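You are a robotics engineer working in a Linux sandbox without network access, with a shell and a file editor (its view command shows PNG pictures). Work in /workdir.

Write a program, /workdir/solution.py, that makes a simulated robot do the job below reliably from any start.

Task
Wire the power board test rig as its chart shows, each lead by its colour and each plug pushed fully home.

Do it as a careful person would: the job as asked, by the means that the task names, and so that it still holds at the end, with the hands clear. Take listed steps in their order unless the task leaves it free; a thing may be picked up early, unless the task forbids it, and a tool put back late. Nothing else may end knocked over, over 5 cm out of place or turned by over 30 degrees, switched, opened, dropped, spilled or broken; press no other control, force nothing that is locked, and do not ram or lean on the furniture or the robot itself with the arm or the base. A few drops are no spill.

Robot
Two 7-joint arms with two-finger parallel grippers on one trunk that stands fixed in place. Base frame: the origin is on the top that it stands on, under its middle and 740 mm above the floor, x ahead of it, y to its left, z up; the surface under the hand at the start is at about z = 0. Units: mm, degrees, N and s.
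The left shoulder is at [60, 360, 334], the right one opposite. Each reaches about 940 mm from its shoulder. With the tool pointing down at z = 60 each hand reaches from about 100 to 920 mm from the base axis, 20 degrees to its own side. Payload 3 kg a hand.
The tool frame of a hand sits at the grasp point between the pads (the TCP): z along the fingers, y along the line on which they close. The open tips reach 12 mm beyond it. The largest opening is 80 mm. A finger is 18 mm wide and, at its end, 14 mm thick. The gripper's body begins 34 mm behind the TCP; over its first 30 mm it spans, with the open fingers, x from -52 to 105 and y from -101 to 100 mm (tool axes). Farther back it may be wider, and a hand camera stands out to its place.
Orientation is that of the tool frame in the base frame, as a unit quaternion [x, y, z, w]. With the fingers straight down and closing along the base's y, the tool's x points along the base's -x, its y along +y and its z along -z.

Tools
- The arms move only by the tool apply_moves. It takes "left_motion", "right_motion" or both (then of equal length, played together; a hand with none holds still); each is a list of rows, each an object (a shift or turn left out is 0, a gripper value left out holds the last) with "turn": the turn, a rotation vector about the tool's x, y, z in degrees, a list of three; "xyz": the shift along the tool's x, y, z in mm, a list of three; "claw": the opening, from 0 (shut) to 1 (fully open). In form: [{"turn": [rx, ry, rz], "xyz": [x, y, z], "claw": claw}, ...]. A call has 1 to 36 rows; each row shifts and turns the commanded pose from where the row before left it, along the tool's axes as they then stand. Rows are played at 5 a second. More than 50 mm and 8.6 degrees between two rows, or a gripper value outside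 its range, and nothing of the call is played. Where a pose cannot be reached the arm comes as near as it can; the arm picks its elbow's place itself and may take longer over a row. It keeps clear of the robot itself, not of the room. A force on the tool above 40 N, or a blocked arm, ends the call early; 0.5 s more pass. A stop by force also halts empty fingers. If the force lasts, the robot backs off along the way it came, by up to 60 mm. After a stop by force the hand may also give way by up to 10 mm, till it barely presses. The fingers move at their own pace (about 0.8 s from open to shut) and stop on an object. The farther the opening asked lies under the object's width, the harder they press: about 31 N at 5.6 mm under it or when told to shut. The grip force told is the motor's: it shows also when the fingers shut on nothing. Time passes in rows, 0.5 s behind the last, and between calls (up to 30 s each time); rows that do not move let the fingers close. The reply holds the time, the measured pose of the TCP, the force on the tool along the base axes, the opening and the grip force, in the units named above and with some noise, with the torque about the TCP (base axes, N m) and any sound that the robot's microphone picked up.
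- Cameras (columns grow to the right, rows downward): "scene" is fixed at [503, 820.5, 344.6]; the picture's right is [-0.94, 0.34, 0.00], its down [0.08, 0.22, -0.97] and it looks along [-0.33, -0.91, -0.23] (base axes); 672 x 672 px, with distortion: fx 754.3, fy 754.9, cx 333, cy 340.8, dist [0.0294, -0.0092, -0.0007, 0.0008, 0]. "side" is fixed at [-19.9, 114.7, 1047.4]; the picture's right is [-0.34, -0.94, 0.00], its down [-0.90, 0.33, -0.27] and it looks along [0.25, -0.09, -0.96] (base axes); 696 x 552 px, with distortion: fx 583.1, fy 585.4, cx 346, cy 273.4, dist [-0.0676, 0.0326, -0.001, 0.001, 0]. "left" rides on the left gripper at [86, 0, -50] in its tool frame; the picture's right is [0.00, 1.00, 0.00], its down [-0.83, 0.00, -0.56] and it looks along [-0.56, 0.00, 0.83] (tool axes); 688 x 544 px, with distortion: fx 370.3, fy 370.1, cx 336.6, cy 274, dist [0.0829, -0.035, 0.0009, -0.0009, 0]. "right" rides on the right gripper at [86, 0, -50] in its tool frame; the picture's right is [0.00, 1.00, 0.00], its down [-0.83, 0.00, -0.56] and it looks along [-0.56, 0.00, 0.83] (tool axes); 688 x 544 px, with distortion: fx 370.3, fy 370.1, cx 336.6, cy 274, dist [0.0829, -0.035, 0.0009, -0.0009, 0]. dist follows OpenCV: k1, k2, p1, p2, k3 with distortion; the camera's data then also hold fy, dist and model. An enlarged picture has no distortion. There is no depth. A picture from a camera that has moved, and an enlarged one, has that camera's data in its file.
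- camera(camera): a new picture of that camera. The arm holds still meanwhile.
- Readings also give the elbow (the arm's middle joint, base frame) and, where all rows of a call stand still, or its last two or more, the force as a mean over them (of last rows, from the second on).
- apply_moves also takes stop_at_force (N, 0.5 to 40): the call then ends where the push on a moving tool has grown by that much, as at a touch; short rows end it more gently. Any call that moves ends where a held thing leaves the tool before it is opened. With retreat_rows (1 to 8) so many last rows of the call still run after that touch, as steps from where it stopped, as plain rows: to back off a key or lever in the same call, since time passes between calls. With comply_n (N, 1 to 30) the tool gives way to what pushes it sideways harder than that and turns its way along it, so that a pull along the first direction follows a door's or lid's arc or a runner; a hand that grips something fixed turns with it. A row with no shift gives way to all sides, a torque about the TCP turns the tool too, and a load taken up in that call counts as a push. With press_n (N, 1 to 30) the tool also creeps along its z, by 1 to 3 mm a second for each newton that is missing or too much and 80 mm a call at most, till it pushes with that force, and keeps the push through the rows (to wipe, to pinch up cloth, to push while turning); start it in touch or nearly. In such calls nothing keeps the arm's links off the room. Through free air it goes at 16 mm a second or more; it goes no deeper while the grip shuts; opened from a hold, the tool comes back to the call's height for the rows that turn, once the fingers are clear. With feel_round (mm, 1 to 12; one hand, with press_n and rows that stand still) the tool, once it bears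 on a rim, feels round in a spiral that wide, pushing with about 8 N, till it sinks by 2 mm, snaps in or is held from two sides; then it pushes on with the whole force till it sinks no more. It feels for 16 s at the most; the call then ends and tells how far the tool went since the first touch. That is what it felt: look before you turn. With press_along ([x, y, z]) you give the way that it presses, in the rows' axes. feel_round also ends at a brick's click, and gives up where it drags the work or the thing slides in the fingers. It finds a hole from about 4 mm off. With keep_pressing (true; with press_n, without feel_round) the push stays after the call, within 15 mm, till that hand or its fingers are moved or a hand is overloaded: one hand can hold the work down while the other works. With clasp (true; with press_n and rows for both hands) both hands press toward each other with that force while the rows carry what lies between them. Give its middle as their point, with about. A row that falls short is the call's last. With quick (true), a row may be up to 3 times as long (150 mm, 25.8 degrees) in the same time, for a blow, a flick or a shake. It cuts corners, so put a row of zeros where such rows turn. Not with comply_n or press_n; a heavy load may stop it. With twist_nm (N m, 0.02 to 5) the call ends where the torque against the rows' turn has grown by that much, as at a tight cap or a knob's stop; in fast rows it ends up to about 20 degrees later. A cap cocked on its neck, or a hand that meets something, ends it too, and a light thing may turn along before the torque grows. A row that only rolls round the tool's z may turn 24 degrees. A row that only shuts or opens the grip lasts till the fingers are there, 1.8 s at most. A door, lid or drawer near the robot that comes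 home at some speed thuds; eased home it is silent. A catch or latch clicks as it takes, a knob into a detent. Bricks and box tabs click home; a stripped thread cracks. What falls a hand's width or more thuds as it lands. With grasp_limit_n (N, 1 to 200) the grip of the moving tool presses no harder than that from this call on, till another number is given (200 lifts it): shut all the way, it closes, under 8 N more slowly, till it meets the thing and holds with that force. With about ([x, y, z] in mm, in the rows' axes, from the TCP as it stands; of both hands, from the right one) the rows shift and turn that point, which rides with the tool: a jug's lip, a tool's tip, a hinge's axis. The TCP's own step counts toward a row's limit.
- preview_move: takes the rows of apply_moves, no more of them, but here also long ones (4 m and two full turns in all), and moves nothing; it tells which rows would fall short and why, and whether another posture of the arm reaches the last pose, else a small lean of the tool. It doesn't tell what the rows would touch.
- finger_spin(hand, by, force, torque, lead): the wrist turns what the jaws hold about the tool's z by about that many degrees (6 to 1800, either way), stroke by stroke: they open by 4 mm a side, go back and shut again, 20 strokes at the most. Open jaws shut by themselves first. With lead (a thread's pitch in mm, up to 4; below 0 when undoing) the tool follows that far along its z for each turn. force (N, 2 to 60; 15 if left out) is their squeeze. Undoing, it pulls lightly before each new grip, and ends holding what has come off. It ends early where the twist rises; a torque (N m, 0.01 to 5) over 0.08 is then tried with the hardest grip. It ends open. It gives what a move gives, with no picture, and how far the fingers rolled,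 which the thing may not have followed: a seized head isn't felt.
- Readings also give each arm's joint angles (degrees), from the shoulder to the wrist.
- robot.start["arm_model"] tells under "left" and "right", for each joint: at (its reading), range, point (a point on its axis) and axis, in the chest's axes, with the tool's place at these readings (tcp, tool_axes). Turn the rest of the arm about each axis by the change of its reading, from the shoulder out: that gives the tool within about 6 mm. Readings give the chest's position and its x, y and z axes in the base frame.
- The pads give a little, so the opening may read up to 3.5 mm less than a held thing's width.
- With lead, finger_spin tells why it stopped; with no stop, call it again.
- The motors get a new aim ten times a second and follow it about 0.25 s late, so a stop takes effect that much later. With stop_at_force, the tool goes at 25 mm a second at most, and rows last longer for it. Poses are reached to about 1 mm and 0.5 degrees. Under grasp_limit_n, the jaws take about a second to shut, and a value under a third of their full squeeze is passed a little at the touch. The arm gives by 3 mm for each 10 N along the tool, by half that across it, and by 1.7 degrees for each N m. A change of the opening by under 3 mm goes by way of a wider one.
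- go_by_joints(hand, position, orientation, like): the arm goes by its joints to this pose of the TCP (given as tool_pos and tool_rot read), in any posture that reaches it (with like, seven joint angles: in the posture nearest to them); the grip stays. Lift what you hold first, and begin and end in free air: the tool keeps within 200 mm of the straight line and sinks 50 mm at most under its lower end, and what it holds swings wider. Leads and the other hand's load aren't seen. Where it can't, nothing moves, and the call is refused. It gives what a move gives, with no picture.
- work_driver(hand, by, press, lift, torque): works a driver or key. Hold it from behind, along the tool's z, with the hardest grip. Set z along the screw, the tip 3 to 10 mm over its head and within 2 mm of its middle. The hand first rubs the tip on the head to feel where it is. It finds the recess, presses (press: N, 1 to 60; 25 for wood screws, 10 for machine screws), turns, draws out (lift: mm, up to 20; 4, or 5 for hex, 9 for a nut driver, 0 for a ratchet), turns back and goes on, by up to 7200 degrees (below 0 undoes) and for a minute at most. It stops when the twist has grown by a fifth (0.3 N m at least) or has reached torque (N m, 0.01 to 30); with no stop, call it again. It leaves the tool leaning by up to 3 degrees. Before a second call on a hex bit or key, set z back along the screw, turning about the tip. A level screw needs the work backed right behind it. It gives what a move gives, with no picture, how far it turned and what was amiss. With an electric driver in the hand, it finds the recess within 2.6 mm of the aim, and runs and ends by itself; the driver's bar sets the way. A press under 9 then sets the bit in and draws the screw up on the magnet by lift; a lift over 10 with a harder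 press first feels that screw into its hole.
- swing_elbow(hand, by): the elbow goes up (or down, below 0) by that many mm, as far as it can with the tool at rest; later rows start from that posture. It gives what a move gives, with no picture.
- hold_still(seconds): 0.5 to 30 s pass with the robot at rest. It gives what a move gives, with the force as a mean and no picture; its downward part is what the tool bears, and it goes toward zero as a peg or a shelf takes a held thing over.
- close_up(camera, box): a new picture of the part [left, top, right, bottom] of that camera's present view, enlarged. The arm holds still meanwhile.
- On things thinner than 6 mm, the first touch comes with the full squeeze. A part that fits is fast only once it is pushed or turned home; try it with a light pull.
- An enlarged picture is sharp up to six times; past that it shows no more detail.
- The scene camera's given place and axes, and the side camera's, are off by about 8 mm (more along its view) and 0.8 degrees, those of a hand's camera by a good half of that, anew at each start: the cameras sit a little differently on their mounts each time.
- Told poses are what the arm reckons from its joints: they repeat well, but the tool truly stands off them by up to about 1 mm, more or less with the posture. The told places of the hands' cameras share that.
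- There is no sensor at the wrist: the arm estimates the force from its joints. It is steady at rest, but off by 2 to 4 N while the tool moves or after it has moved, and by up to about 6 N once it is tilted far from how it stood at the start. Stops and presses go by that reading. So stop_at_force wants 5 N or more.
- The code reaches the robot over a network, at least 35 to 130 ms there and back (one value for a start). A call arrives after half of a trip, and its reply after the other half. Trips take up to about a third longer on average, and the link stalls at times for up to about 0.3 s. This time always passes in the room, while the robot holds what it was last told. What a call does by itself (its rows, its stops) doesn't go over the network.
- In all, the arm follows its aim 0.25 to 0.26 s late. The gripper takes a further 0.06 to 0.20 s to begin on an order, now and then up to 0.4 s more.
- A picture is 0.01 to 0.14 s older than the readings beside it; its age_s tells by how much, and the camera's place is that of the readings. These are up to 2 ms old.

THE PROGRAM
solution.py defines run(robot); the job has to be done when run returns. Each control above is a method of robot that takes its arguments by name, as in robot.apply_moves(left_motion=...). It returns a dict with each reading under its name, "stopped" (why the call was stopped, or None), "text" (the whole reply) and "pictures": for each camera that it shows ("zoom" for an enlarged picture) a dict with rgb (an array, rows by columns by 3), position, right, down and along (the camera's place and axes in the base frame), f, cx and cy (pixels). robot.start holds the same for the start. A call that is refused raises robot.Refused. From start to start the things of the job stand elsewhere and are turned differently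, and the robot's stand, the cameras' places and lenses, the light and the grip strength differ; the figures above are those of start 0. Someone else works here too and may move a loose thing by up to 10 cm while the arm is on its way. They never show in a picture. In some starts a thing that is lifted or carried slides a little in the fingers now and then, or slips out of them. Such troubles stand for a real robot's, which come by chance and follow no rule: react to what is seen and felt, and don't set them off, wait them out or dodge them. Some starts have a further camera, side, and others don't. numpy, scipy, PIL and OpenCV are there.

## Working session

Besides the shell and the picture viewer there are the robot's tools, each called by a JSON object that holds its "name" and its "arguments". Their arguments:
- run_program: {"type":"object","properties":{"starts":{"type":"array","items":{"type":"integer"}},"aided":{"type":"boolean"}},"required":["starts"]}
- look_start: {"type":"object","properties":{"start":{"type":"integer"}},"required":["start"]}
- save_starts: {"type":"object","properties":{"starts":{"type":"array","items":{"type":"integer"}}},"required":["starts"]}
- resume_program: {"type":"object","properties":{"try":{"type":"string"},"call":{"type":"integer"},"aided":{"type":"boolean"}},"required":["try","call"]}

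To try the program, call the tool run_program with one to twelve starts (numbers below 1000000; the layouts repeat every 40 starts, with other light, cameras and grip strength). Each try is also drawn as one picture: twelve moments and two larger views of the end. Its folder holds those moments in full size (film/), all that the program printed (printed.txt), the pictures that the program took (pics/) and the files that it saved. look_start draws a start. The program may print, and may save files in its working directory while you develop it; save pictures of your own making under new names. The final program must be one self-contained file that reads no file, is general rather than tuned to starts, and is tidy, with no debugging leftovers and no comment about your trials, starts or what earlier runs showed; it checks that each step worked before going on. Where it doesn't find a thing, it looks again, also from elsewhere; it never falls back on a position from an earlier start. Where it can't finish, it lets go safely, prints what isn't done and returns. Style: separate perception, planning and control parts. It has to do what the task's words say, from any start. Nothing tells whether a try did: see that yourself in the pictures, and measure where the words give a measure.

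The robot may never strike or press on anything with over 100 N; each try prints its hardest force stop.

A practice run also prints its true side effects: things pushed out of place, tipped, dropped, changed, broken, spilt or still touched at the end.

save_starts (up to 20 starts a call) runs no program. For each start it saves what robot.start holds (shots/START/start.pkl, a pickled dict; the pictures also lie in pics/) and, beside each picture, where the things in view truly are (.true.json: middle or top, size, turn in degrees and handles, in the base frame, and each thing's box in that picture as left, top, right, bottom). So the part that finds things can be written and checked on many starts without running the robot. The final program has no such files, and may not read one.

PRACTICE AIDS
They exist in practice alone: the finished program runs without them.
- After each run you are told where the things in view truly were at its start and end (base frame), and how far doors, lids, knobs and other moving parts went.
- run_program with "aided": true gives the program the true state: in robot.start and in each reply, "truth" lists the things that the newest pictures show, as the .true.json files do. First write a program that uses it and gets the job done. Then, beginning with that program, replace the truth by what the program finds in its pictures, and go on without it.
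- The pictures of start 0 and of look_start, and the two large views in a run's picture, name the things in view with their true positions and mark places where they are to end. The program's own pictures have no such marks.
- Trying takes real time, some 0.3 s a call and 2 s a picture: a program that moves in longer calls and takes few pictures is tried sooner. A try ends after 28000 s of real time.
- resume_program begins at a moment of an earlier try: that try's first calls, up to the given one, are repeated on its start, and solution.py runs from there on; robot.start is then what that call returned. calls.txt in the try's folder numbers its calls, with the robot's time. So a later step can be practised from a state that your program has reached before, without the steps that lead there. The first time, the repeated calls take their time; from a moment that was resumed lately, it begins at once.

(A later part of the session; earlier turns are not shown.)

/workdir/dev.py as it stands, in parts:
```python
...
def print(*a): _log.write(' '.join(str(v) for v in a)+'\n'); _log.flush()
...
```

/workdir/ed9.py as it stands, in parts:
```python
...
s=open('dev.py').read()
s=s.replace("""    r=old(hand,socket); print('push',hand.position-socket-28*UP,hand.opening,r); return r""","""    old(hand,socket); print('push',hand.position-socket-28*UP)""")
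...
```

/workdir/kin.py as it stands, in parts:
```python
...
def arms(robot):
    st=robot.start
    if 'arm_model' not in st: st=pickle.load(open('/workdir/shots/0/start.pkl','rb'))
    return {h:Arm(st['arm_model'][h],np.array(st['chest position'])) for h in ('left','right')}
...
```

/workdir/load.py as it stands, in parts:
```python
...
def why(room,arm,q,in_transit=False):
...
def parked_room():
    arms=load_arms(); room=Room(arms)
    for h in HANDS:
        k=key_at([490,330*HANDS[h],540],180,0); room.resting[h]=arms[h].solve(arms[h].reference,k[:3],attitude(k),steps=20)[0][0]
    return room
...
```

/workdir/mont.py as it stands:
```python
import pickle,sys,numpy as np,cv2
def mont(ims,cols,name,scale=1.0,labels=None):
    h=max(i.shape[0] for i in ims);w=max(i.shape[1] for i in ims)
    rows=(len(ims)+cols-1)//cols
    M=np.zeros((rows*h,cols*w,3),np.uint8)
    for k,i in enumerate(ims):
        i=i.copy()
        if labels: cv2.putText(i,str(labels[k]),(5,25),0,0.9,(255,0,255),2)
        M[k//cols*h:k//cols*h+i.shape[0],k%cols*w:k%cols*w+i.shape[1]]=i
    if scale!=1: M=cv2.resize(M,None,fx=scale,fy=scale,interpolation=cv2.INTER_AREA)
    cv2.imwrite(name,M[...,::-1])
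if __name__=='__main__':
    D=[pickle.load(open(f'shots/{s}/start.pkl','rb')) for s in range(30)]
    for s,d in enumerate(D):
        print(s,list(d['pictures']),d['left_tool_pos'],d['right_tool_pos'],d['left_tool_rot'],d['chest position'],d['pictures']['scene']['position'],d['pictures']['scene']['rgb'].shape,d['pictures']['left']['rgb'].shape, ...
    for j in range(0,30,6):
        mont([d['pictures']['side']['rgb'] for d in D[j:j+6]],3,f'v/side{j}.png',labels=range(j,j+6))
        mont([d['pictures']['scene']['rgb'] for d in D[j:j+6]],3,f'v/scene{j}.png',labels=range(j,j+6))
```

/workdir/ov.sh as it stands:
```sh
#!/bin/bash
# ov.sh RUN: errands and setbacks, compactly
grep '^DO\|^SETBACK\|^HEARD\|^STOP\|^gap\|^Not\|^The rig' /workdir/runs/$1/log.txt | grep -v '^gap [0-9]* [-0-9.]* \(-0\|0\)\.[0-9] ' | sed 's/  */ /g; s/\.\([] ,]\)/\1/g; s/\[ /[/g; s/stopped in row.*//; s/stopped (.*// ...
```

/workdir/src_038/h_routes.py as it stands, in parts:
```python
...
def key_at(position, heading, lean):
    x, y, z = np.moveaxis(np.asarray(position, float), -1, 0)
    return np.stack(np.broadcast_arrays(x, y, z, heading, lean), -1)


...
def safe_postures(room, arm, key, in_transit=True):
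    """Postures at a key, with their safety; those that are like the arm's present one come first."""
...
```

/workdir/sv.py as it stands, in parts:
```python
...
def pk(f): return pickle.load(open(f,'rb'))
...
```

```bash
cd /workdir && ./ov.sh 038_start5 105; echo; ./ov.sh 038_start4 105
```

```text
32 yellow drag right 0.33 [186 349] at [188 179 12 290 0] to [213 36 18 290 0]
  ! 33 drag>find_hold>look_closely>travel the right arm finds no way
39 yellow drag right 0.31 [195 346] at [188 228 12 295 0] to [213 85 18 295 0]
  ! 40 drag>find_hold>look_closely>travel the right arm finds no way
47 black rake left 0.80 [270 -176] at [276 -162 13 180 0] to [247 -162 13 180 0]
65 black plug left 0.94 [250 -184] s 5 at [250 -161 13 90 0] to [237 7 71 180 -10]
  ! 71 plug_in>pick_up the black plug is not where it was seen
80 black plug right 0.69 [224 249] s 1 at [224 225 15 -90 10] to [240 238 79 -180 -10]
  ! 81 plug_in>pick_up>look_closely>travel the right arm finds no way
88 black drag right 0.63 [222 249] at [229 181 12 90 0] to [252 162 18 90 0]
  ! 110 choose>look_over_table>park>travel_to>travel the right arm finds no way
115 black plug left 0.89 [246 -198] s 5 at [246 -175 13 90 0] to [237 7 71 180 -10]
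  ! 123 plug_in>pick_up the black plug is not where it was seen
131 black plug right 0.65 [246 230] s 1 at [246 208 13 -90 0] to [238 238 71 -180 -10]
  ! 132 plug_in>pick_up>look_closely>travel the right arm finds no way
139 black drag left 0.84 [244 -197] at [246 -183 12 -100 0] to [241 -154 18 -100 0]
162 black plug right 0.98 [237 250] s 1 at [245 229 13 -70 0] to [238 238 71 -180 -10]
  ! 163 plug_in>pick_up>look_closely>travel the right arm finds no way
170 black rake left 0.96 [248 -171] at [265 -157 13 180 0] to [247 -157 13 180 0]
188 black drag right 0.82 [237 250] at [242 237 12 290 0] to [237 208 18 290 0]
  ! 189 drag>find_hold>look_closely>travel the right arm finds no way
195 black plug left 0.91 [224 -170] s 5 at [228 -146 15 80 10] to [239 7 79 180 -10]
  ! 199 plug_in>pick_up>look_closely>travel>call>call go_by_joints was refused: it found no way there; no
  ! 201 withdraw>rise>nudge>try_to_follow>play>call>call apply_moves was refused: row 1 steps farther tha
207 black drag right 0.67 [207 -163] at [235 -121 12 240 0] to [250 -95 18 240 0]
226 black plug left 0.82 [234 -142] s 5 at [241 -120 13 70 0] to [237 7 71 180 -10]
  ! 252 plug_in>find_hole the pin did not find the hole
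260 black plug left 0.84 [224 -137] s 5 at [228 -115 13 80 0] to [237 7 71 180 -10]
  ! 283 push_home>make_sure_of_hold the fingers stand 0.0 mm apart, which is not what they should hold
  ! 286 look_from>travel_to the right arm has no safe posture at [156 5 259 180 10]
  ! 286 look_from>travel_to>travel the right arm finds no way
gap 289 5.0 None 1.00 []
295 green plug left 0.87 [192 -161] s 9 at [196 -139 13 80 0] to [236 -184 71 180 -10]
  ! 323 look_from>travel_to the left arm has no safe posture at [150 -150 258 180 10]
331 green plug right 0.96 [232 29] s 7 at [240 8 13 -70 0] to [236 -70 71 -180 -10]
372 black drag left 0.78 [275 -92] at [236 -42 12 120 0] to [227 12 18 120 0]
  ! 378 drag>find_hold the black lead is not where it was seen
385 black drag left 0.69 [275 -91] at [214 -6 12 110 0] to [228 73 18 110 0]
  ! 391 drag>find_hold the black lead is not where it was seen
398 black drag right 0.38 [254 308] at [215 218 12 285 0] to [240 75 18 285 0]
  ! 399 drag>find_hold>look_closely>travel the right arm finds no way
406 black drag left 0.80 [285 -92] at [242 -60 12 130 0] to [215 -12 18 130 0]
  ! 416 drag the left hand was 
  ! 426 look_from>travel_to>travel>call>call go_by_joints was refused: it found no way there; nothing mov
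429 red plug right 0.94 [148 211] s 0 at [148 187 15 -90 10] to [240 282 79 -180 -10]
  ! 430 plug_in>pick_up>look_closely>travel the right arm finds no way
436 blue drag left 0.33 [157 32] at [165 -35 15 100 -30] to [179 -114 21 100 -30]
455 yellow drag right 0.67 [195 28] at [184 90 12 90 0] to [245 141 18 90 0]
477 yellow plug left 0.53 [239 75] s 4 at [243 97 13 80 0] to [237 45 71 180 -10]
515 yellow plug right 0.53 [186 237] s 3 at [194 215 13 -70 0] to [237 116 71 -180 -10]
  ! 516 plug_in>pick_up>look_closely>travel the right arm finds no way
523 yellow drag right 0.43 [186 238] at [199 194 12 100 0] to [226 146 18 100 0]
  ! 537 look_from>travel_to>travel the right arm finds no way
542 yellow plug right 0.98 [287 141] s 3 at [264 137 15 -170 10] to [239 116 79 -180 -10]
  ! 543 plug_in>pick_up>look_closely>travel the right arm finds no way
549 yellow plug right 0.92 [228 193] s 3 at [220 172 13 -110 0] to [237 116 71 -180 -10]
587 blue plug right 0.75 [171 -48] s 6 at [175 -70 13 -80 0] to [236 -31 71 -180 -10]
  ! 600 plug_in>carry there is no way to the socket from here
608 black drag left 0.82 [270 -61] at [226 -27 14 140 15] to [198 -16 20 140 15]
  ! 614 drag>find_hold the black lead is not where it was seen
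621 red plug left 0.71 [126 -108] s 2 at [126 -87 15 90 -10] to [239 160 72 180 -20]
  ! 651 look_from>travel_to the right arm has no safe posture at [153 150 258 180 10]
  ! 651 look_from>travel_to the right arm has no safe posture at [180 220 275 180 3]
  ! 651 look_from>travel_to>travel the right arm finds no way
660 red drag right 0.70 [132 274] at [170 201 12 290 0] to [184 122 18 290 0]
  ! 661 drag>find_hold>look_closely>travel the right arm finds no way
667 red drag right 0.74 [130 272] at [165 215 14 300 15] to [179 136 20 300 15]
  ! 668 drag>find_hold>look_closely>travel the right arm finds no way
674 black drag right 0.39 [269 -61] at [228 -27 14 320 -15] to [199 -16 20 320 -15]
  ! 675 drag>find_hold>look_closely>travel the right arm finds no way
697 black drag left 0.30 [269 -61] at [202 26 12 315 0] to [147 -69 18 315 0]
  ! 709 drag>take_hold>make_sure_of_hold the fingers stand 0.0 mm apart, which is not what they should ho
  ! 719 look_from>travel_to the left arm has no safe posture at [218 -307 293 160 -30]
731 black plug left 0.21 [257 -61] s 5 at [243 -44 13 130 0] to [237 7 71 180 -10]
  ! 737 plug_in>pick_up the black plug is not where it was seen
  ! 745 look_from>travel_to the left arm has no safe posture at [218 -307 293 160 -30]
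757 black drag left 0.17 [257 -60] at [199 82 12 260 0] to [171 72 18 260 0]
Not done: the red plug of socket 1 from the left is not in; the blue plug of socket 7 from the left is no

31 black plug right 0.96 [225 202] s 1 at [217 180 13 -110 0] to [239 138 71 -180 -10]
67 black plug left 0.96 [241 -204] s 5 at [245 -181 13 80 0] to [238 -94 71 180 -10]
103 green plug left 0.86 [244 62] s 7 at [236 40 13 -110 0] to [237 -170 71 -180 -10]
  ! 119 plug_in>carry the left hand was 
133 blue drag left 0.38 [192 -329] at [185 -222 12 55 0] to [210 -80 18 55 0]
183 blue plug right 0.91 [145 81] s 6 at [167 73 15 -20 10] to [239 -132 79 -180 -10]
222 blue plug left 0.90 [162 -220] s 8 at [162 -198 13 90 0] to [237 -241 71 180 -10]
258 green drag left 0.51 [219 -245] at [212 -172 12 90 0] to [172 -103 18 90 0]
STOP 268 
  ! 268 drag>take_hold>make_sure_of_hold the fingers stand 11.5 mm apart, which is not what they should h
275 green drag left 0.44 [218 -248] at [218 -234 12 55 0] to [178 -164 18 55 0]
  ! 287 drag the left hand was 
302 green rake right 0.76 [246 116] at [269 102 13 180 0] to [248 102 13 180 0]
320 green plug left 0.53 [198 -192] s 7 at [209 -172 13 60 0] to [237 -170 71 180 -10]
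356 green plug left 0.89 [219 31] s 9 at [219 10 15 -90 -10] to [239 -285 72 180 -20]
398 yellow drag left 0.69 [106 -144] at [109 -128 14 -100 -15] to [161 -146 20 -100 -15]
422 yellow plug right 0.68 [155 160] s 3 at [155 138 13 -90 0] to [238 16 71 -180 -10]
458 yellow plug left 0.90 [177 -175] s 4 at [185 -154 13 70 0] to [238 -55 71 180 -10]
511 red drag right 0.33 [45 107] at [47 96 14 100 15] to [192 96 20 100 15]
535 red drag left 0.56 [91 -182] at [121 -126 12 60 0] to [225 -164 18 60 0]
554 red plug right 0.32 [195 84] s 2 at [203 61 15 -70 10] to [240 60 79 -180 -10]
590 red rake left 0.89 [187 -134] at [210 -120 13 180 0] to [189 -120 13 180 0]
608 red drag left 0.52 [164 -137] at [190 -66 14 25 -15] to [241 -85 20 25 -15]
628 red drag left 0.52 [175 -142] at [208 -70 12 240 0] to [192 -96 18 240 0]
651 red drag left 0.61 [162 -152] at [185 -111 12 70 0] to [200 -85 18 70 0]
670 red rake left 0.96 [176 -145] at [204 -132 13 180 0] to [180 -132 13 180 0]
  ! 682 rake the left hand was 
689 red drag left 0.70 [150 -140] at [173 -100 14 70 -15] to [196 -120 20 70 -15]
707 red rake left 0.78 [172 -159] at [204 -147 13 180 0] to [179 -147 13 180 0]
740 red drag left 0.16 [147 -143] at [156 -132 12 -130 0] to [184 -142 18 -130 0]
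763 red drag left 0.32 [176 -157] at [208 -89 14 240 15] to [203 -119 20 240 15]
STOP 775 
  ! 775 drag>take_hold>make_sure_of_hold the fingers stand 14.6 mm apart, which is not what they should h
801 red drag left 0.19 [176 -157] at [199 -115 14 70 -15] to [204 -86 20 70 -15]
834 red drag left 0.11 [184 -140] at [186 -126 12 -100 0] to [163 -107 18 -100 0]
874 red drag left 0.13 [151 -129] at [168 -83 14 80 -15] to [191 -102 20 80 -15]
908 red drag left -0.03 [175 -148] at [194 -87 14 250 15] to [139 -87 20 250 15]
  ! 920 drag the left hand was 
948 red unplug left -0.10 [309 60] s 2 at [309 60 71 180 -6] to [179 -180 50 180 -6]
HEARD 953 pop
gap 962 138.0 2.2 0.94 [52.0]
gap 965 60.0 None 0.88 []
gap 978 -94.0 3.0 1.00 [52.0]
gap 984 -132.0 1.2 0.71 [50.0]
1041 red drag left 0.52 [207 -197] at [218 -105 14 160 15] to [246 -95 20 160 15]
1058 red drag left 0.58 [209 -190] at [236 -92 14 150 15] to [231 -63 20 150 15]
1075 red drag left 0.66 [210 -178] at [205 -192 12 250 0] to [178 -144 18 250 0]
1100 red plug left 0.57 [192 -136] s 2 at [179 -152 15 -130 -10] to [240 60 72 180 -20]
  ! 1120 plug_in>carry the left hand fell short of its aim
1131 red drag left 0.82 [131 -11] at [185 -44 12 330 0] to [199 -123 18 330 0]
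1152 red drag left 0.65 [195 -159] at [231 -130 14 150 15] to [236 -100 20 150 15]
1170 red plug left 0.59 [189 -153] s 2 at [172 -167 13 -140 0] to [238 60 71 180 -10]
1210 red drag left 0.71 [172 -130] at [248 -75 14 200 15] to [225 -56 20 200 15]
1228 red drag left 0.77 [170 -95] at [234 -68 12 200 0] to [179 -163 18 200 0]
  ! 1239 drag the left hand was 
Not done: the red plug of socket 1 from the left is not in.
```

```bash
cd /workdir && grep -v '^red\|^blue\|^green\|^yellow\|^black' runs/038_start13/log.txt | sed 's/F \[.*//; s/  */ /g' | cut -c1-120 | head -40; grep -v '^red\|^blue\|^green\|^yellow\|^black' runs/038_start5/log.txt | sed 's/F \[.*//; s/  */ /g' | cut -c1-120 | grep -v camera | head -26
```

```text
 #1 apply l 1 [501.8, 320.2, 259.5] q [ 3 -12 2 144 1 48 5] 
 #2 apply l 5 [469.8, 319.6, 479.9] q [ 3 -27 2 124 1 83 5] 
 #3 apply r 1 [621.6, -150.6, 261.9] q [ 17 13 3 113 -1 55 21] 
 #4 apply r 7 [471.1, -150.3, 479.8] q [ 19 -18 7 116 2 82 25] 
 #5 go_by r 0 [490.8, -329.3, 539.6] q [ 12 -22 -6 111 -2 91 6] 
 #6 go_by l 0 [250.9, 0.1, 396.8] q [ 16 -27 34 130 25 85 41] 
 #7 camera left
 #8 go_by l 0 [334.2, 62.6, 334.3] q [ 12 -15 33 129 7 84 -5] 
 #9 camera left
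 #10 go_by l 0 [429.6, 40.6, 356.2] q [ 5 11 29 102 17 101 34] 
 #11 camera left
 #12 go_by l 0 [333.3, 20.0, 334.4] q [ 9 -23 32 139 35 67 68] 
 #13 camera left
 #14 go_by l 0 [277.4, 41.3, 396.7] q [ 10 -31 33 132 25 87 34] 
 #15 camera left
 #16 go_by l 0 [490.4, 330.5, 539.7] q [ -1 -22 4 111 2 91 2] 
 #17 go_by r 0 [464.3, -102.2, 438.2] q [ 21 -15 7 120 12 76 44] 
 #18 go_by r 0 [333.9, 61.9, 334.4] q [ 34 -9 16 129 26 60 82] 
 #19 camera right
 #20 go_by r 0 [429.9, 40.5, 356.6] q [ 27 19 13 91 21 102 39] 
 #21 camera right
 #22 go_by r 0 [333.7, 19.3, 334.2] q [ 33 -2 20 118 3 84 7] 
 #23 camera right
 #24 go_by r 0 [276.7, 40.6, 396.3] q [ 32 -14 22 122 18 81 49] 
 #25 camera right
 #26 go_by r 0 [408.9, 41.3, 381.2] q [ 28 -5 21 116 2 68 47] 
 #27 camera right
CHECKPOINT 27 [] t 34.0 cpu 5
 #28 go_by r 0 [295.3, 149.6, 289.4] q [ 35 17 23 104 23 80 50] 
 #29 camera right
 #30 go_by r 0 [295.6, -181.2, 290.2] q [ 21 -22 6 146 16 88 20] 
 #31 camera right
SETBACK 31 choose>look_over_table>park>travel_to>travel the right arm finds no way
CHECKPOINT 31 [] t 37.5 cpu 7
 #32 go_by r 0 [295.5, 150.3, 290.0] q [ 46 16 10 104 26 81 48] 
 #33 camera right
 #34 go_by r 0 [295.1, -179.4, 289.8] q [ 21 -22 6 146 17 88 20] 
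 #35 camera right
SETBACK 35 choose>look_over_table>park>travel_to>travel the right arm finds no way
CHECKPOINT 35 [] t 44.5 cpu 9
 #1 apply l 1 [503.4, 308.6, 306.3] q [ 3 -16 4 140 1 56 6] 
 #2 apply l 4 [470.2, 308.3, 480.6] q [ 3 -26 3 124 2 83 6] 
 #3 apply r 1 [556.9, -52.8, 342.2] q [ 27 6 5 110 0 65 32] 
 #4 apply r 5 [470.0, -52.9, 480.8] q [ 29 -9 8 107 1 82 36] 
 #5 go_by r 0 [489.7, -330.4, 539.9] q [ 13 -22 -7 111 -3 91 6] 
 #6 go_by l 0 [251.7, -0.1, 396.6] q [ 17 -27 34 130 25 84 41] 
 #8 go_by l 0 [293.2, 63.2, 334.2] q [ 18 -20 31 134 10 84 -3] 
 #10 go_by l 0 [389.3, 42.3, 356.7] q [ 9 4 26 110 20 100 32] 
 #12 go_by l 0 [293.7, 21.3, 334.2] q [ 12 -29 32 143 38 68 70] 
 #14 go_by l 0 [236.7, 42.4, 396.6] q [ 15 -36 32 136 28 88 36] 
 #16 go_by l 0 [490.1, 330.2, 539.9] q [ 13 -22 -7 111 -2 91 6] 
 #17 go_by r 0 [437.9, -87.3, 444.6] q [ 14 -19 16 122 16 76 43] 
 #18 go_by r 0 [293.4, 64.0, 334.2] q [ 16 -16 37 133 34 62 80] 
 #20 go_by r 0 [389.1, 41.7, 356.5] q [12 14 32 99 20 98 42] 
 #22 go_by r 0 [293.7, 20.9, 334.0] q [ 18 -7 38 122 8 83 7] 
 #24 go_by r 0 [236.3, 42.6, 396.2] q [ 17 -22 38 126 25 82 46] 
 #26 go_by r 0 [355.7, 40.9, 380.4] q [ 14 -13 36 123 9 68 47] 
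CHECKPOINT 27 [] t 30.9 cpu 4
 #28 go_by r 0 [244.3, 150.4, 289.6] q [ 34 13 28 111 25 76 52] 
 #30 go_by r 0 [244.3, -179.8, 290.0] q [ 16 -31 14 153 22 90 20] 
 #32 go_by r 0 [489.8, -330.2, 540.4] q [-35 -26 29 110 12 92 -8] 
DO 32 yellow drag right m 0.33/0.33 plug [186. 349.] s None at [188. 179. 12. 290. 0.] to [213. 36. 18. 290. 0.]
 #33 apply r 1 [489.7, -329.7, 540.2] q [-34 -26 29 110 12 92 -8] 
SETBACK 33 drag>find_hold>look_closely>travel the right arm finds no way
 #34 apply r 1 [489.7, -329.7, 540.2] q [-34 -26 29 110 12 92 -8] 
CHECKPOINT 34 [] t 42.4 cpu 7
```

```bash
cd /workdir && python3 - <<'E'
import pickle
from mont import mont
D=[pickle.load(open(f'shots/{s}/start.pkl','rb')) for s in (5,13,10)]
mont([d['pictures'][c]['rgb'] for c in ('scene',) for d in D]+[d['pictures']['side']['rgb'] for d in D if 'side' in d['pictures']],3,'v/a.png',0.8)
E
cat > t16.py <<'E'
from sv import *
for d,n in (('038_start13',31),('038_start5',34)):
    S=pk(f'runs/{d}/state{n}.pkl'); room=parked_room(); vars(room).update(S['_room']); arm=room.arms['right']
    print(d,room.row_x,room.left_y,room.right_y,room.resting)
    k=key_at([490,-330,540],180,0); P,s=safe_postures(room,arm,k); print(P[:3].round(),s[:3])
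    for q in np.linspace(room.resting['right'],P[0],6): print(q.round(),why(room,arm,q,True))
E
python3 t16.py
```

```text
038_start13 357.81377531543166 315.7781699390747 -215.1051268678035 {'left': array([ -0.7, -21.5,   3.5, 110.6,   1.6,  91. ,   2.3]), 'right': array([ 20.6, -21.7,   6.1, 146.3,  16.5,  87.9,  20.1])}
[[-27. -24.  24. 110.  10.  92.  -5.]
 [-34. -26.  29. 110.  12.  92.  -7.]
 [-36. -26.  30. 110.  13.  93.  -8.]] [1. 1. 1.]
[ 21. -22.   6. 146.  16.  88.  20.] furn:up 0.90
[ 11. -22.  10. 139.  15.  89.  15.] furn:up 0.81
[  1. -23.  13. 132.  14.  89.  10.] furn:up 0.77
[ -8. -23.  17. 125.  12.  90.   5.] furn:up 0.79
[-18. -24.  20. 118.  11.  91.  -0.] furn:up 0.87
[-27. -24.  24. 110.  10.  92.  -5.] furn:up 1.00
038_start5 306.9441345027846 314.89193207093524 -214.62194542458786 {'left': array([ 13.4, -21.8,  -7.4, 110.6,  -2.5,  91. ,   6.5]), 'right': array([-34.5, -25.7,  28.9, 110.4,  12.3,  92.4,  -7.8])}
[[-35. -26.  29. 110.  12.  92.  -7.]
 [-34. -26.  29. 110.  12.  92.  -7.]
 [-36. -26.  30. 110.  13.  93.  -8.]] [1. 1. 1.]
[-34. -26.  29. 110.  12.  92.  -8.] furn:up 1.11
[-35. -26.  29. 110.  12.  92.  -8.] furn:up 1.11
[-35. -26.  29. 110.  12.  92.  -8.] furn:up 1.11
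[-35. -26.  29. 110.  12.  92.  -8.] furn:up 1.11
[-35. -26.  29. 110.  12.  92.  -8.] furn:up 1.11
[-35. -26.  29. 110.  12.  92.  -7.] furn:up 1.11
```

View /workdir/v/a.png

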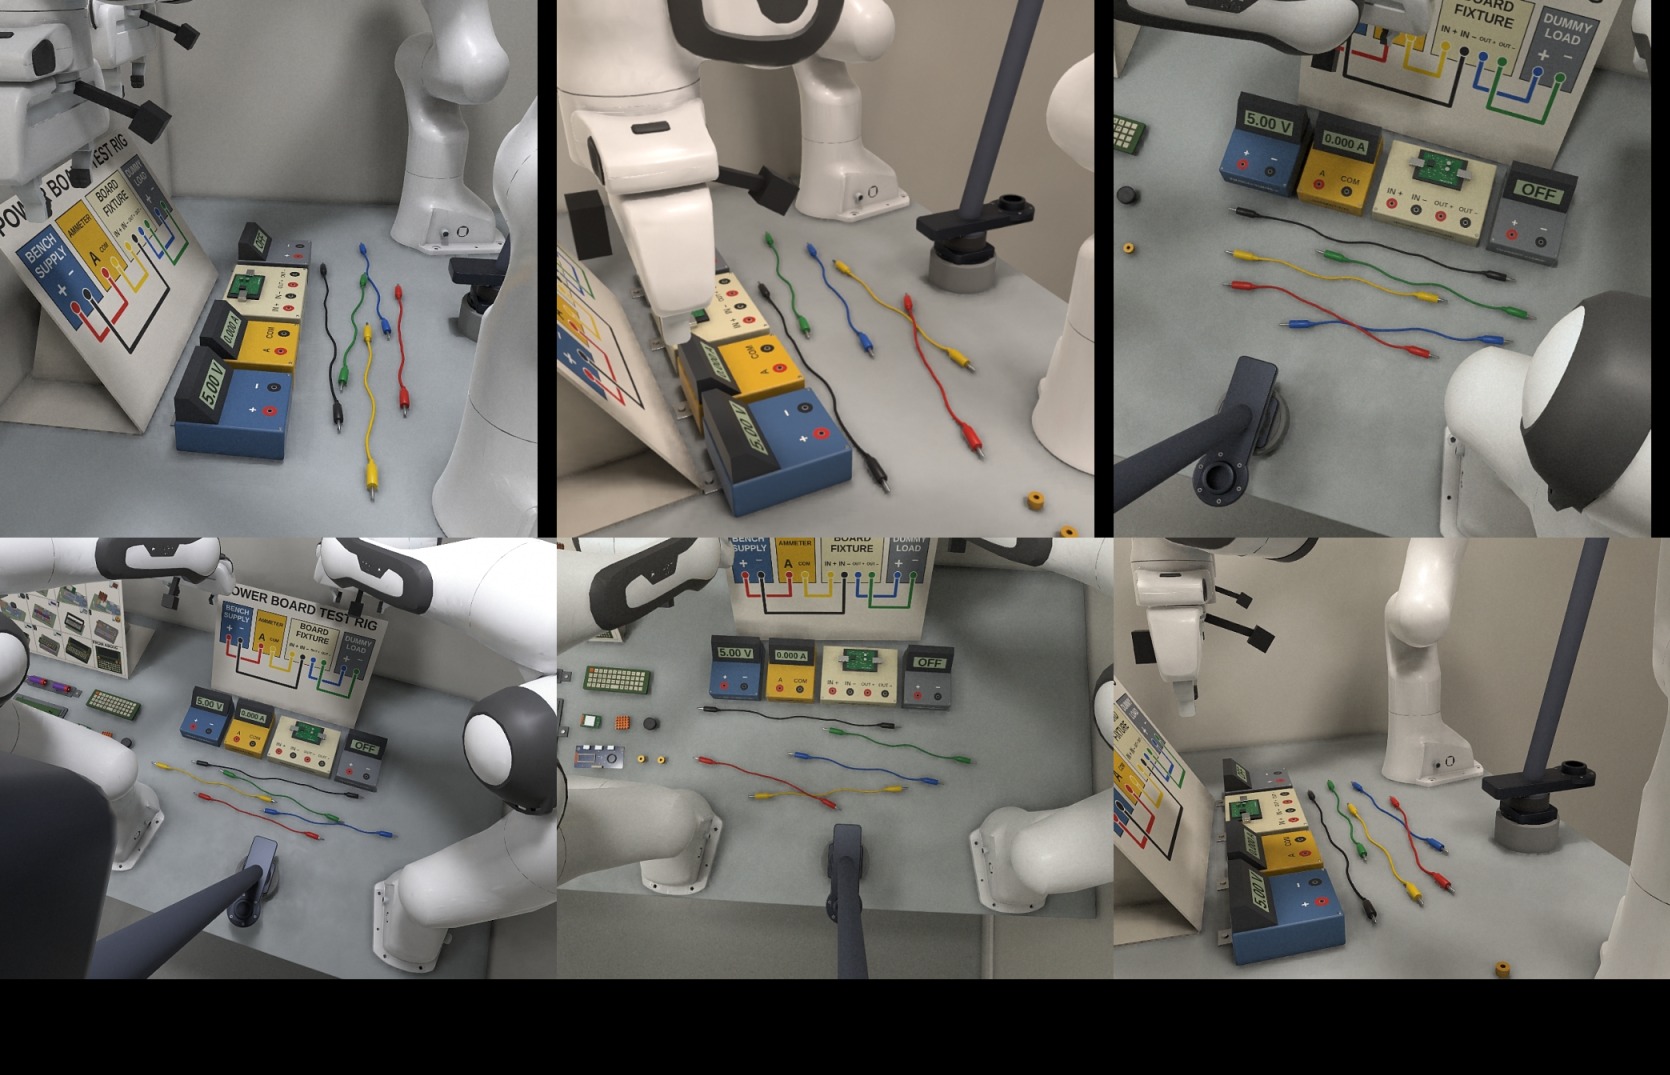

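```bash
cd /workdir && cat > lx.sh <<'E'
#!/bin/bash
# lx.sh RUN from to
awk -v a=$2 -v b=$3 '/^  #/{n=substr($1,2)+0} n>=a&&n<=b' /workdir/runs/$1/log.txt | grep -v '^[a-z]* urg' | sed "s/q \[[^]]*\]//; s/  */ /g; s/'stop_at_force': /sf/; s/stopped in row/STOP/; s/(\(left\|right\) hand).*//; s/ t [0-9.]*$//; s/ apply//" | cut -c1-150
E
chmod +x lx.sh; ./lx.sh 038_start10 642 656; echo; ./lx.sh 038_start19 522 541; python3 - <<'E'
from load import *
from mont import mont
A=[]
for d,n in (('038_start19',141),('038_start19',796),('038_start20',272),('038_start20',643)):
    vs,s=pickle.load(open(f'runs/{d}/c{n}.pkl','rb')); A.append(vs['image'].astype(np.uint8)[::-1,::-1][60:420,150:530])
mont(A,4,'v/a.png')
E
```

```text
 #642 l 1 [489.7, 330.5, 539.9] F [-0.3, -1.0, -1.9] w 20.3
 #643 go_by l 0 [365.2, -133.8, 311.5] F [1.3, -0.6, -1.2] w 20.3
 #644 go_by l 0 [328.1, -289.8, 225.2] F [0.7, -0.4, -1.1] w 20.3
 #645 l 24 {sf18.0} [357.8, -290.0, 70.3] F [-0.9, 0.0, -0.6] w 20.3
 #646 l 2 {'grasp_limit_n': 200.0} [357.8, -290.0, 70.5] F [0.6, 0.8, -0.7] w 10.8
 #647 l 11 [357.7, -289.7, 110.3] F [0.8, -1.1, -2.4] w 10.5 pop
HEARD 647 pop
 #648 l 36 {sf18.0} [243.7, -18.5, 95.1] F [1.0, -1.2, -1.5] w 10.5
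 #649 l 11 {sf18.0} [230.0, 87.8, 88.5] F [-0.4, -2.5, -2.2] w 10.5
 #650 l 8 {sf6} [229.9, 88.3, 50.4] F [0.5, 1.4, -0.9] w 10.5
 #651 l 1 [229.9, 88.4, 50.4] F [0.1, 0.4, -0.8] w 19.6
 #652 l 25 {sf9.0} [230.4, 88.2, 339.4] F [-0.1, -0.8, -2.8] w 19.6
 #653 go_by l 0 [490.5, 330.5, 539.5] F [0.4, -1.0, -3.1] w 19.6 thud, thud
HEARD 653 thud, thud
 #654 go_by r 0 [450.2, -48.5, 396.5] F [0.4, -2.3, -0.1] w 19.9
 #655 go_by r 0 [205.8, 130.9, 258.8] F [0.3, -3.2, 2.5] w 19.9
 #656 camera right

 #522 l 1 [203.6, -262.1, 96.5] F [1.2, -2.4, -0.2] w 30.1
 #523 l 10 {sf14} [204.8, -262.1, 29.6] F [0.6, -2.0, 2.3] w 30.1
 #524 l 6 {sf14} [204.8, -261.7, 12.9] F [0.2, -2.6, 1.4] w 30.1
 #525 l 2 {'grasp_limit_n': 200.0} [204.8, -261.5, 12.8] F [0.3, -2.3, 1.2] w 2.1
 #526 l 19 {sf12} [185.6, -150.7, 32.3] F [4.7, -6.1, -0.2] w 2.1 STOP 15 
SETBACK 526 drag the left hand was STOP 15 
 #527 l 1 [186.7, -152.1, 32.1] F [0.7, -4.2, 0.9] w 20.3
 #528 l 26 {sf9.0} [186.7, -151.6, 36.0] F [2.5, -5.5, -0.5] w 20.3 STOP 2 
 #529 l 1 {sf9.0} [185.9, -151.4, 26.9] F [1.8, -5.7, 1.4] w 20.3
 #530 l 8 {sf9.0} [176.5, -152.7, 25.7] F [4.3, -6.0, -0.2] w 20.3 STOP 2 
 #531 l 4 {sf9.0} [173.2, -152.8, 25.5] F [3.8, -5.6, -0.8] w 20.3 STOP 2 
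 #532 l 27 {sf9.0} [176.5, -153.1, 37.1] F [2.4, -4.1, -2.4] w 20.3 STOP 2 
 #533 l 1 {sf9.0} [175.4, -152.9, 28.3] F [2.1, -5.1, -0.6] w 20.3
 #534 l 6 {sf9.0} [240.0, -152.2, 29.0] F [-1.9, -2.5, -1.3] w 20.3
 #535 l 26 {sf9.0} [240.0, -152.2, 75.0] F [0.5, -2.9, 0.1] w 20.3 STOP 5 
 #536 l 3 {sf9.0} [240.0, -152.1, 46.0] F [-0.9, -1.1, 4.7] w 20.3
 #537 l 25 {sf9.0} [240.9, -153.1, 196.2] F [0.6, -3.4, -2.5] w 20.3 pop STOP 14 
HEARD 537 pop
 #538 l 3 {sf9.0} [241.1, -152.6, 167.2] F [-0.4, -1.4, 1.9] w 20.3
 #539 l 10 {sf9.0} [241.8, -152.7, 167.6] F [0.1, -4.2, 0.2] w 20.3
 #540 l 15 {sf9.0} [241.3, -152.4, 340.6] F [1.8, -0.9, -1.8] w 20.3 thud
HEARD 540 thud
 #541 go_by l 0 [490.6, 328.8, 539.4] F [0.4, -1.8, 1.0] w 20.3
SETBACK 541 look_from>travel_to the right arm has no safe posture at [155. 150. 258. 180. 10.]
SETBACK 541 look_from>travel_to the right arm has no safe posture at [182. 220. 275. 180. 3.]
```

View /workdir/v/a.png

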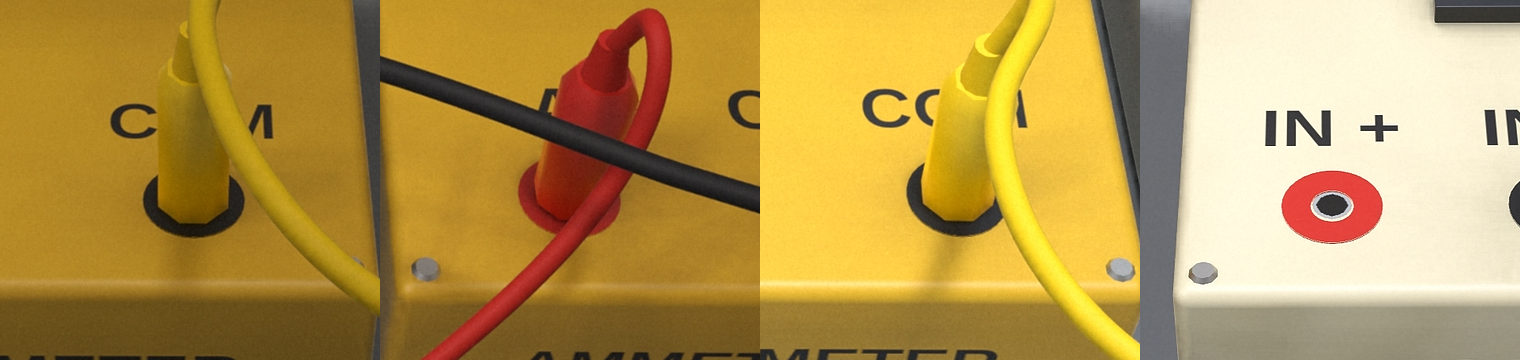

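```bash
cd /workdir && wc -l src/*.py && cat src/a_base.py src/b_view.py
```

```text
   66 src/a_base.py
   88 src/b_view.py
   85 src/c_sockets.py
   47 src/d_things.py
  236 src/e_leads.py
  200 src/g_arm.py
  132 src/h_routes.py
  208 src/i_plans.py
  113 src/j_shifts.py
  209 src/k_choice.py
  151 src/m_control.py
  262 src/n_skills.py
  196 src/p_job.py
 1993 total
"""Wires the power board test rig as its chart shows.

Lengths are in mm and angles in degrees; places are in the robot's base frame.
Parts: geometry, perception, planning, control, and the job itself.
"""
from collections import Counter
from dataclasses import dataclass, replace
from functools import reduce
from itertools import groupby

import cv2
import numpy as np
from scipy import ndimage
from scipy.optimize import least_squares, minimize
from scipy.spatial.transform import Rotation

# ======================================================================================
# Geometry
# ======================================================================================

X_AXIS, Y_AXIS, UP = np.eye(3)
HANDS = {"left": 1.0, "right": -1.0}            # the side (sign of y) of each arm

# The hand camera in the tool frame; its axes are the columns right, down, along.
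CAMERA_AT = np.array([86.0, 0.0, -50.0])
CAMERA_AXES = np.array([[0.0, -0.8265, -0.563], [1.0, 0.0, 0.0], [0.0, -0.563, 0.8265]])

# Sizes of the work.
SOCKET_COUNT = 10
PANEL_Z = 42.3                                  # height of the instruments' socket panels
WALL_TO_SOCKET = 19.5                           # from an instrument's front to its sockets
RING_RADIUS = 8.5                               # the coloured ring round a socket
PLUG_RADIUS, BARREL_LENGTH = 5.5, 30.0          # a plug's coloured barrel
PIN_RADIUS, PIN_LENGTH = 2.0, 16.0
CABLE_RADIUS = 2.2
ARCH_TOP = 190.0                                # how high the cable of a plugged lead may stand
BARREL_WIDTHS, CABLE_WIDTHS = (8.5, 12.8), (0.7, 8.0)       # what the opening reads on them


def other_hand(name):
    return "left" if name == "right" else "right"


def unit(v):
    v = np.asarray(v, float)
    return v / np.maximum(np.linalg.norm(v, axis=-1, keepdims=True), 1e-12)


def axes_from(z, x):
    """A frame with the given z axis and with its x axis as near to x as can be."""
    z = unit(z)
    x = unit(x - z * np.dot(x, z))
    return np.column_stack([x, np.cross(z, x), z])


def compass(degrees):
    angle = np.radians(degrees)
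    return np.stack([np.cos(angle), np.sin(angle), 0 * angle], -1)


def bearing(vector):
    return np.degrees(np.arctan2(vector[..., 1], vector[..., 0]))


def wrapped(degrees):
    return (degrees + 180) % 360 - 180


# ======================================================================================
# Perception
# ======================================================================================

class View:
    """A picture with its camera's pose, corrected by the calibration of that camera's mount."""

    def __init__(self, picture, mount=np.zeros(6)):
        self.image = np.asarray(picture["rgb"], np.float32)
        self.focal = np.array([picture["f"], picture.get("fy", picture["f"])], float)
        self.centre = np.array([picture["cx"], picture["cy"]], float)
        self.dist = np.asarray(picture.get("dist", np.zeros(5)), float)
        self.told_position = np.asarray(picture["position"], float)
        self.told_axes = Rotation.from_matrix(
            np.column_stack([picture["right"], picture["down"], picture["along"]])).as_matrix()
        self.set_mount(mount)

    def set_mount(self, mount):
        """mount: the camera's shift (mm) and turn (degrees) from its told pose, in its own axes."""
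        self.position = self.told_position + self.told_axes @ mount[:3]
        self.axes = self.told_axes @ Rotation.from_rotvec(np.radians(mount[3:])).as_matrix()

    def project(self, points):
        """Pixels of points; those behind the camera fall far outside the picture."""
        local = (np.asarray(points, float) - self.position) @ self.axes
        depth = np.maximum(local[..., 2], 1e-3)
        x, y = local[..., 0] / depth, local[..., 1] / depth
        k1, k2, p1, p2, k3 = self.dist
        r2 = np.minimum(x * x + y * y, 2.0)
        gain = 1 + r2 * (k1 + r2 * (k2 + r2 * k3))
        u = x * gain + 2 * p1 * x * y + p2 * (r2 + 2 * x * x)
        v = y * gain + p1 * (r2 + 2 * y * y) + 2 * p2 * x * y
        return np.clip(np.stack([u, v], -1) * self.focal + self.centre, -2e4, 2e4)

    def rays(self, pixels):
        pixels = np.asarray(pixels, float)
        matrix = np.array([[self.focal[0], 0, self.centre[0]], [0, self.focal[1], self.centre[1]], [0, 0, 1]])
        flat = cv2.undistortPoints(pixels.reshape(-1, 1, 2), matrix, self.dist).reshape(pixels.shape)
        return unit(np.concatenate([flat, np.ones_like(flat[..., :1])], -1) @ self.axes.T)

    def on_level(self, pixels, z):
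        rays = self.rays(pixels)
        return self.position + rays * (z - self.position[2]) / rays[..., 2:]

    def shows(self, points, border=2):
        pixels = self.project(points)
        size = np.array(self.image.shape[1::-1]) - 1
        return np.all((pixels >= border) & (pixels <= size - border), -1)

    def sample(self, points, image=None):
        """The picture, or an image made from it, at a two-dimensional array of points."""
        pixels = self.project(points).astype(np.float32)
        return cv2.remap(self.image if image is None else image, pixels[..., 0], pixels[..., 1], cv2.INTER_LINEAR,
                         borderMode=cv2.BORDER_REPLICATE)

    def behind_fingers(self, points):
        """Which points the hand's own fingers hide, when these are no more than a third open."""
        corners = np.array([(x, side * y, z) for x in (-13, 13) for side in (-1, 1) for y, z in ((29, 15), (42, -25))])
        pixels = self.project(self.told_position + (corners - CAMERA_AT) @ CAMERA_AXES @ self.told_axes.T)
        mask = np.zeros(self.image.shape[:2], np.float32)
        cv2.fillConvexPoly(mask, cv2.convexHull(pixels.astype(np.int32)), 1.0)
        return self.sample(points, mask) > 0


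def level_grid(x_range, y_range, z, step):
    x, y = np.meshgrid(np.arange(*x_range, step), np.arange(*y_range, step), indexing="ij")
    return np.stack([x, y, np.full_like(x, z)], -1)


def circle_directions(count):
    angles = np.arange(count) * 2 * np.pi / count
    return np.stack([np.cos(angles), np.sin(angles), np.zeros(count)], -1)


def peaks(score, spacing, least):
    """Indices of the local maxima over least, the best first."""
    found = np.argwhere((score == ndimage.maximum_filter(score, spacing)) & (score > least))
    return found[np.argsort(-score[tuple(found.T)])]


def peak_positions(profiles):
    """Where each row is greatest, between its samples."""
    best = np.clip(profiles.argmax(1), 1, profiles.shape[1] - 2)
    before, at, after = (profiles[np.arange(len(best)), best + k] for k in (-1, 0, 1))
    return best + np.clip(0.5 * (before - after) / np.minimum(before - 2 * at + after, -1e-9), -1, 1)
```

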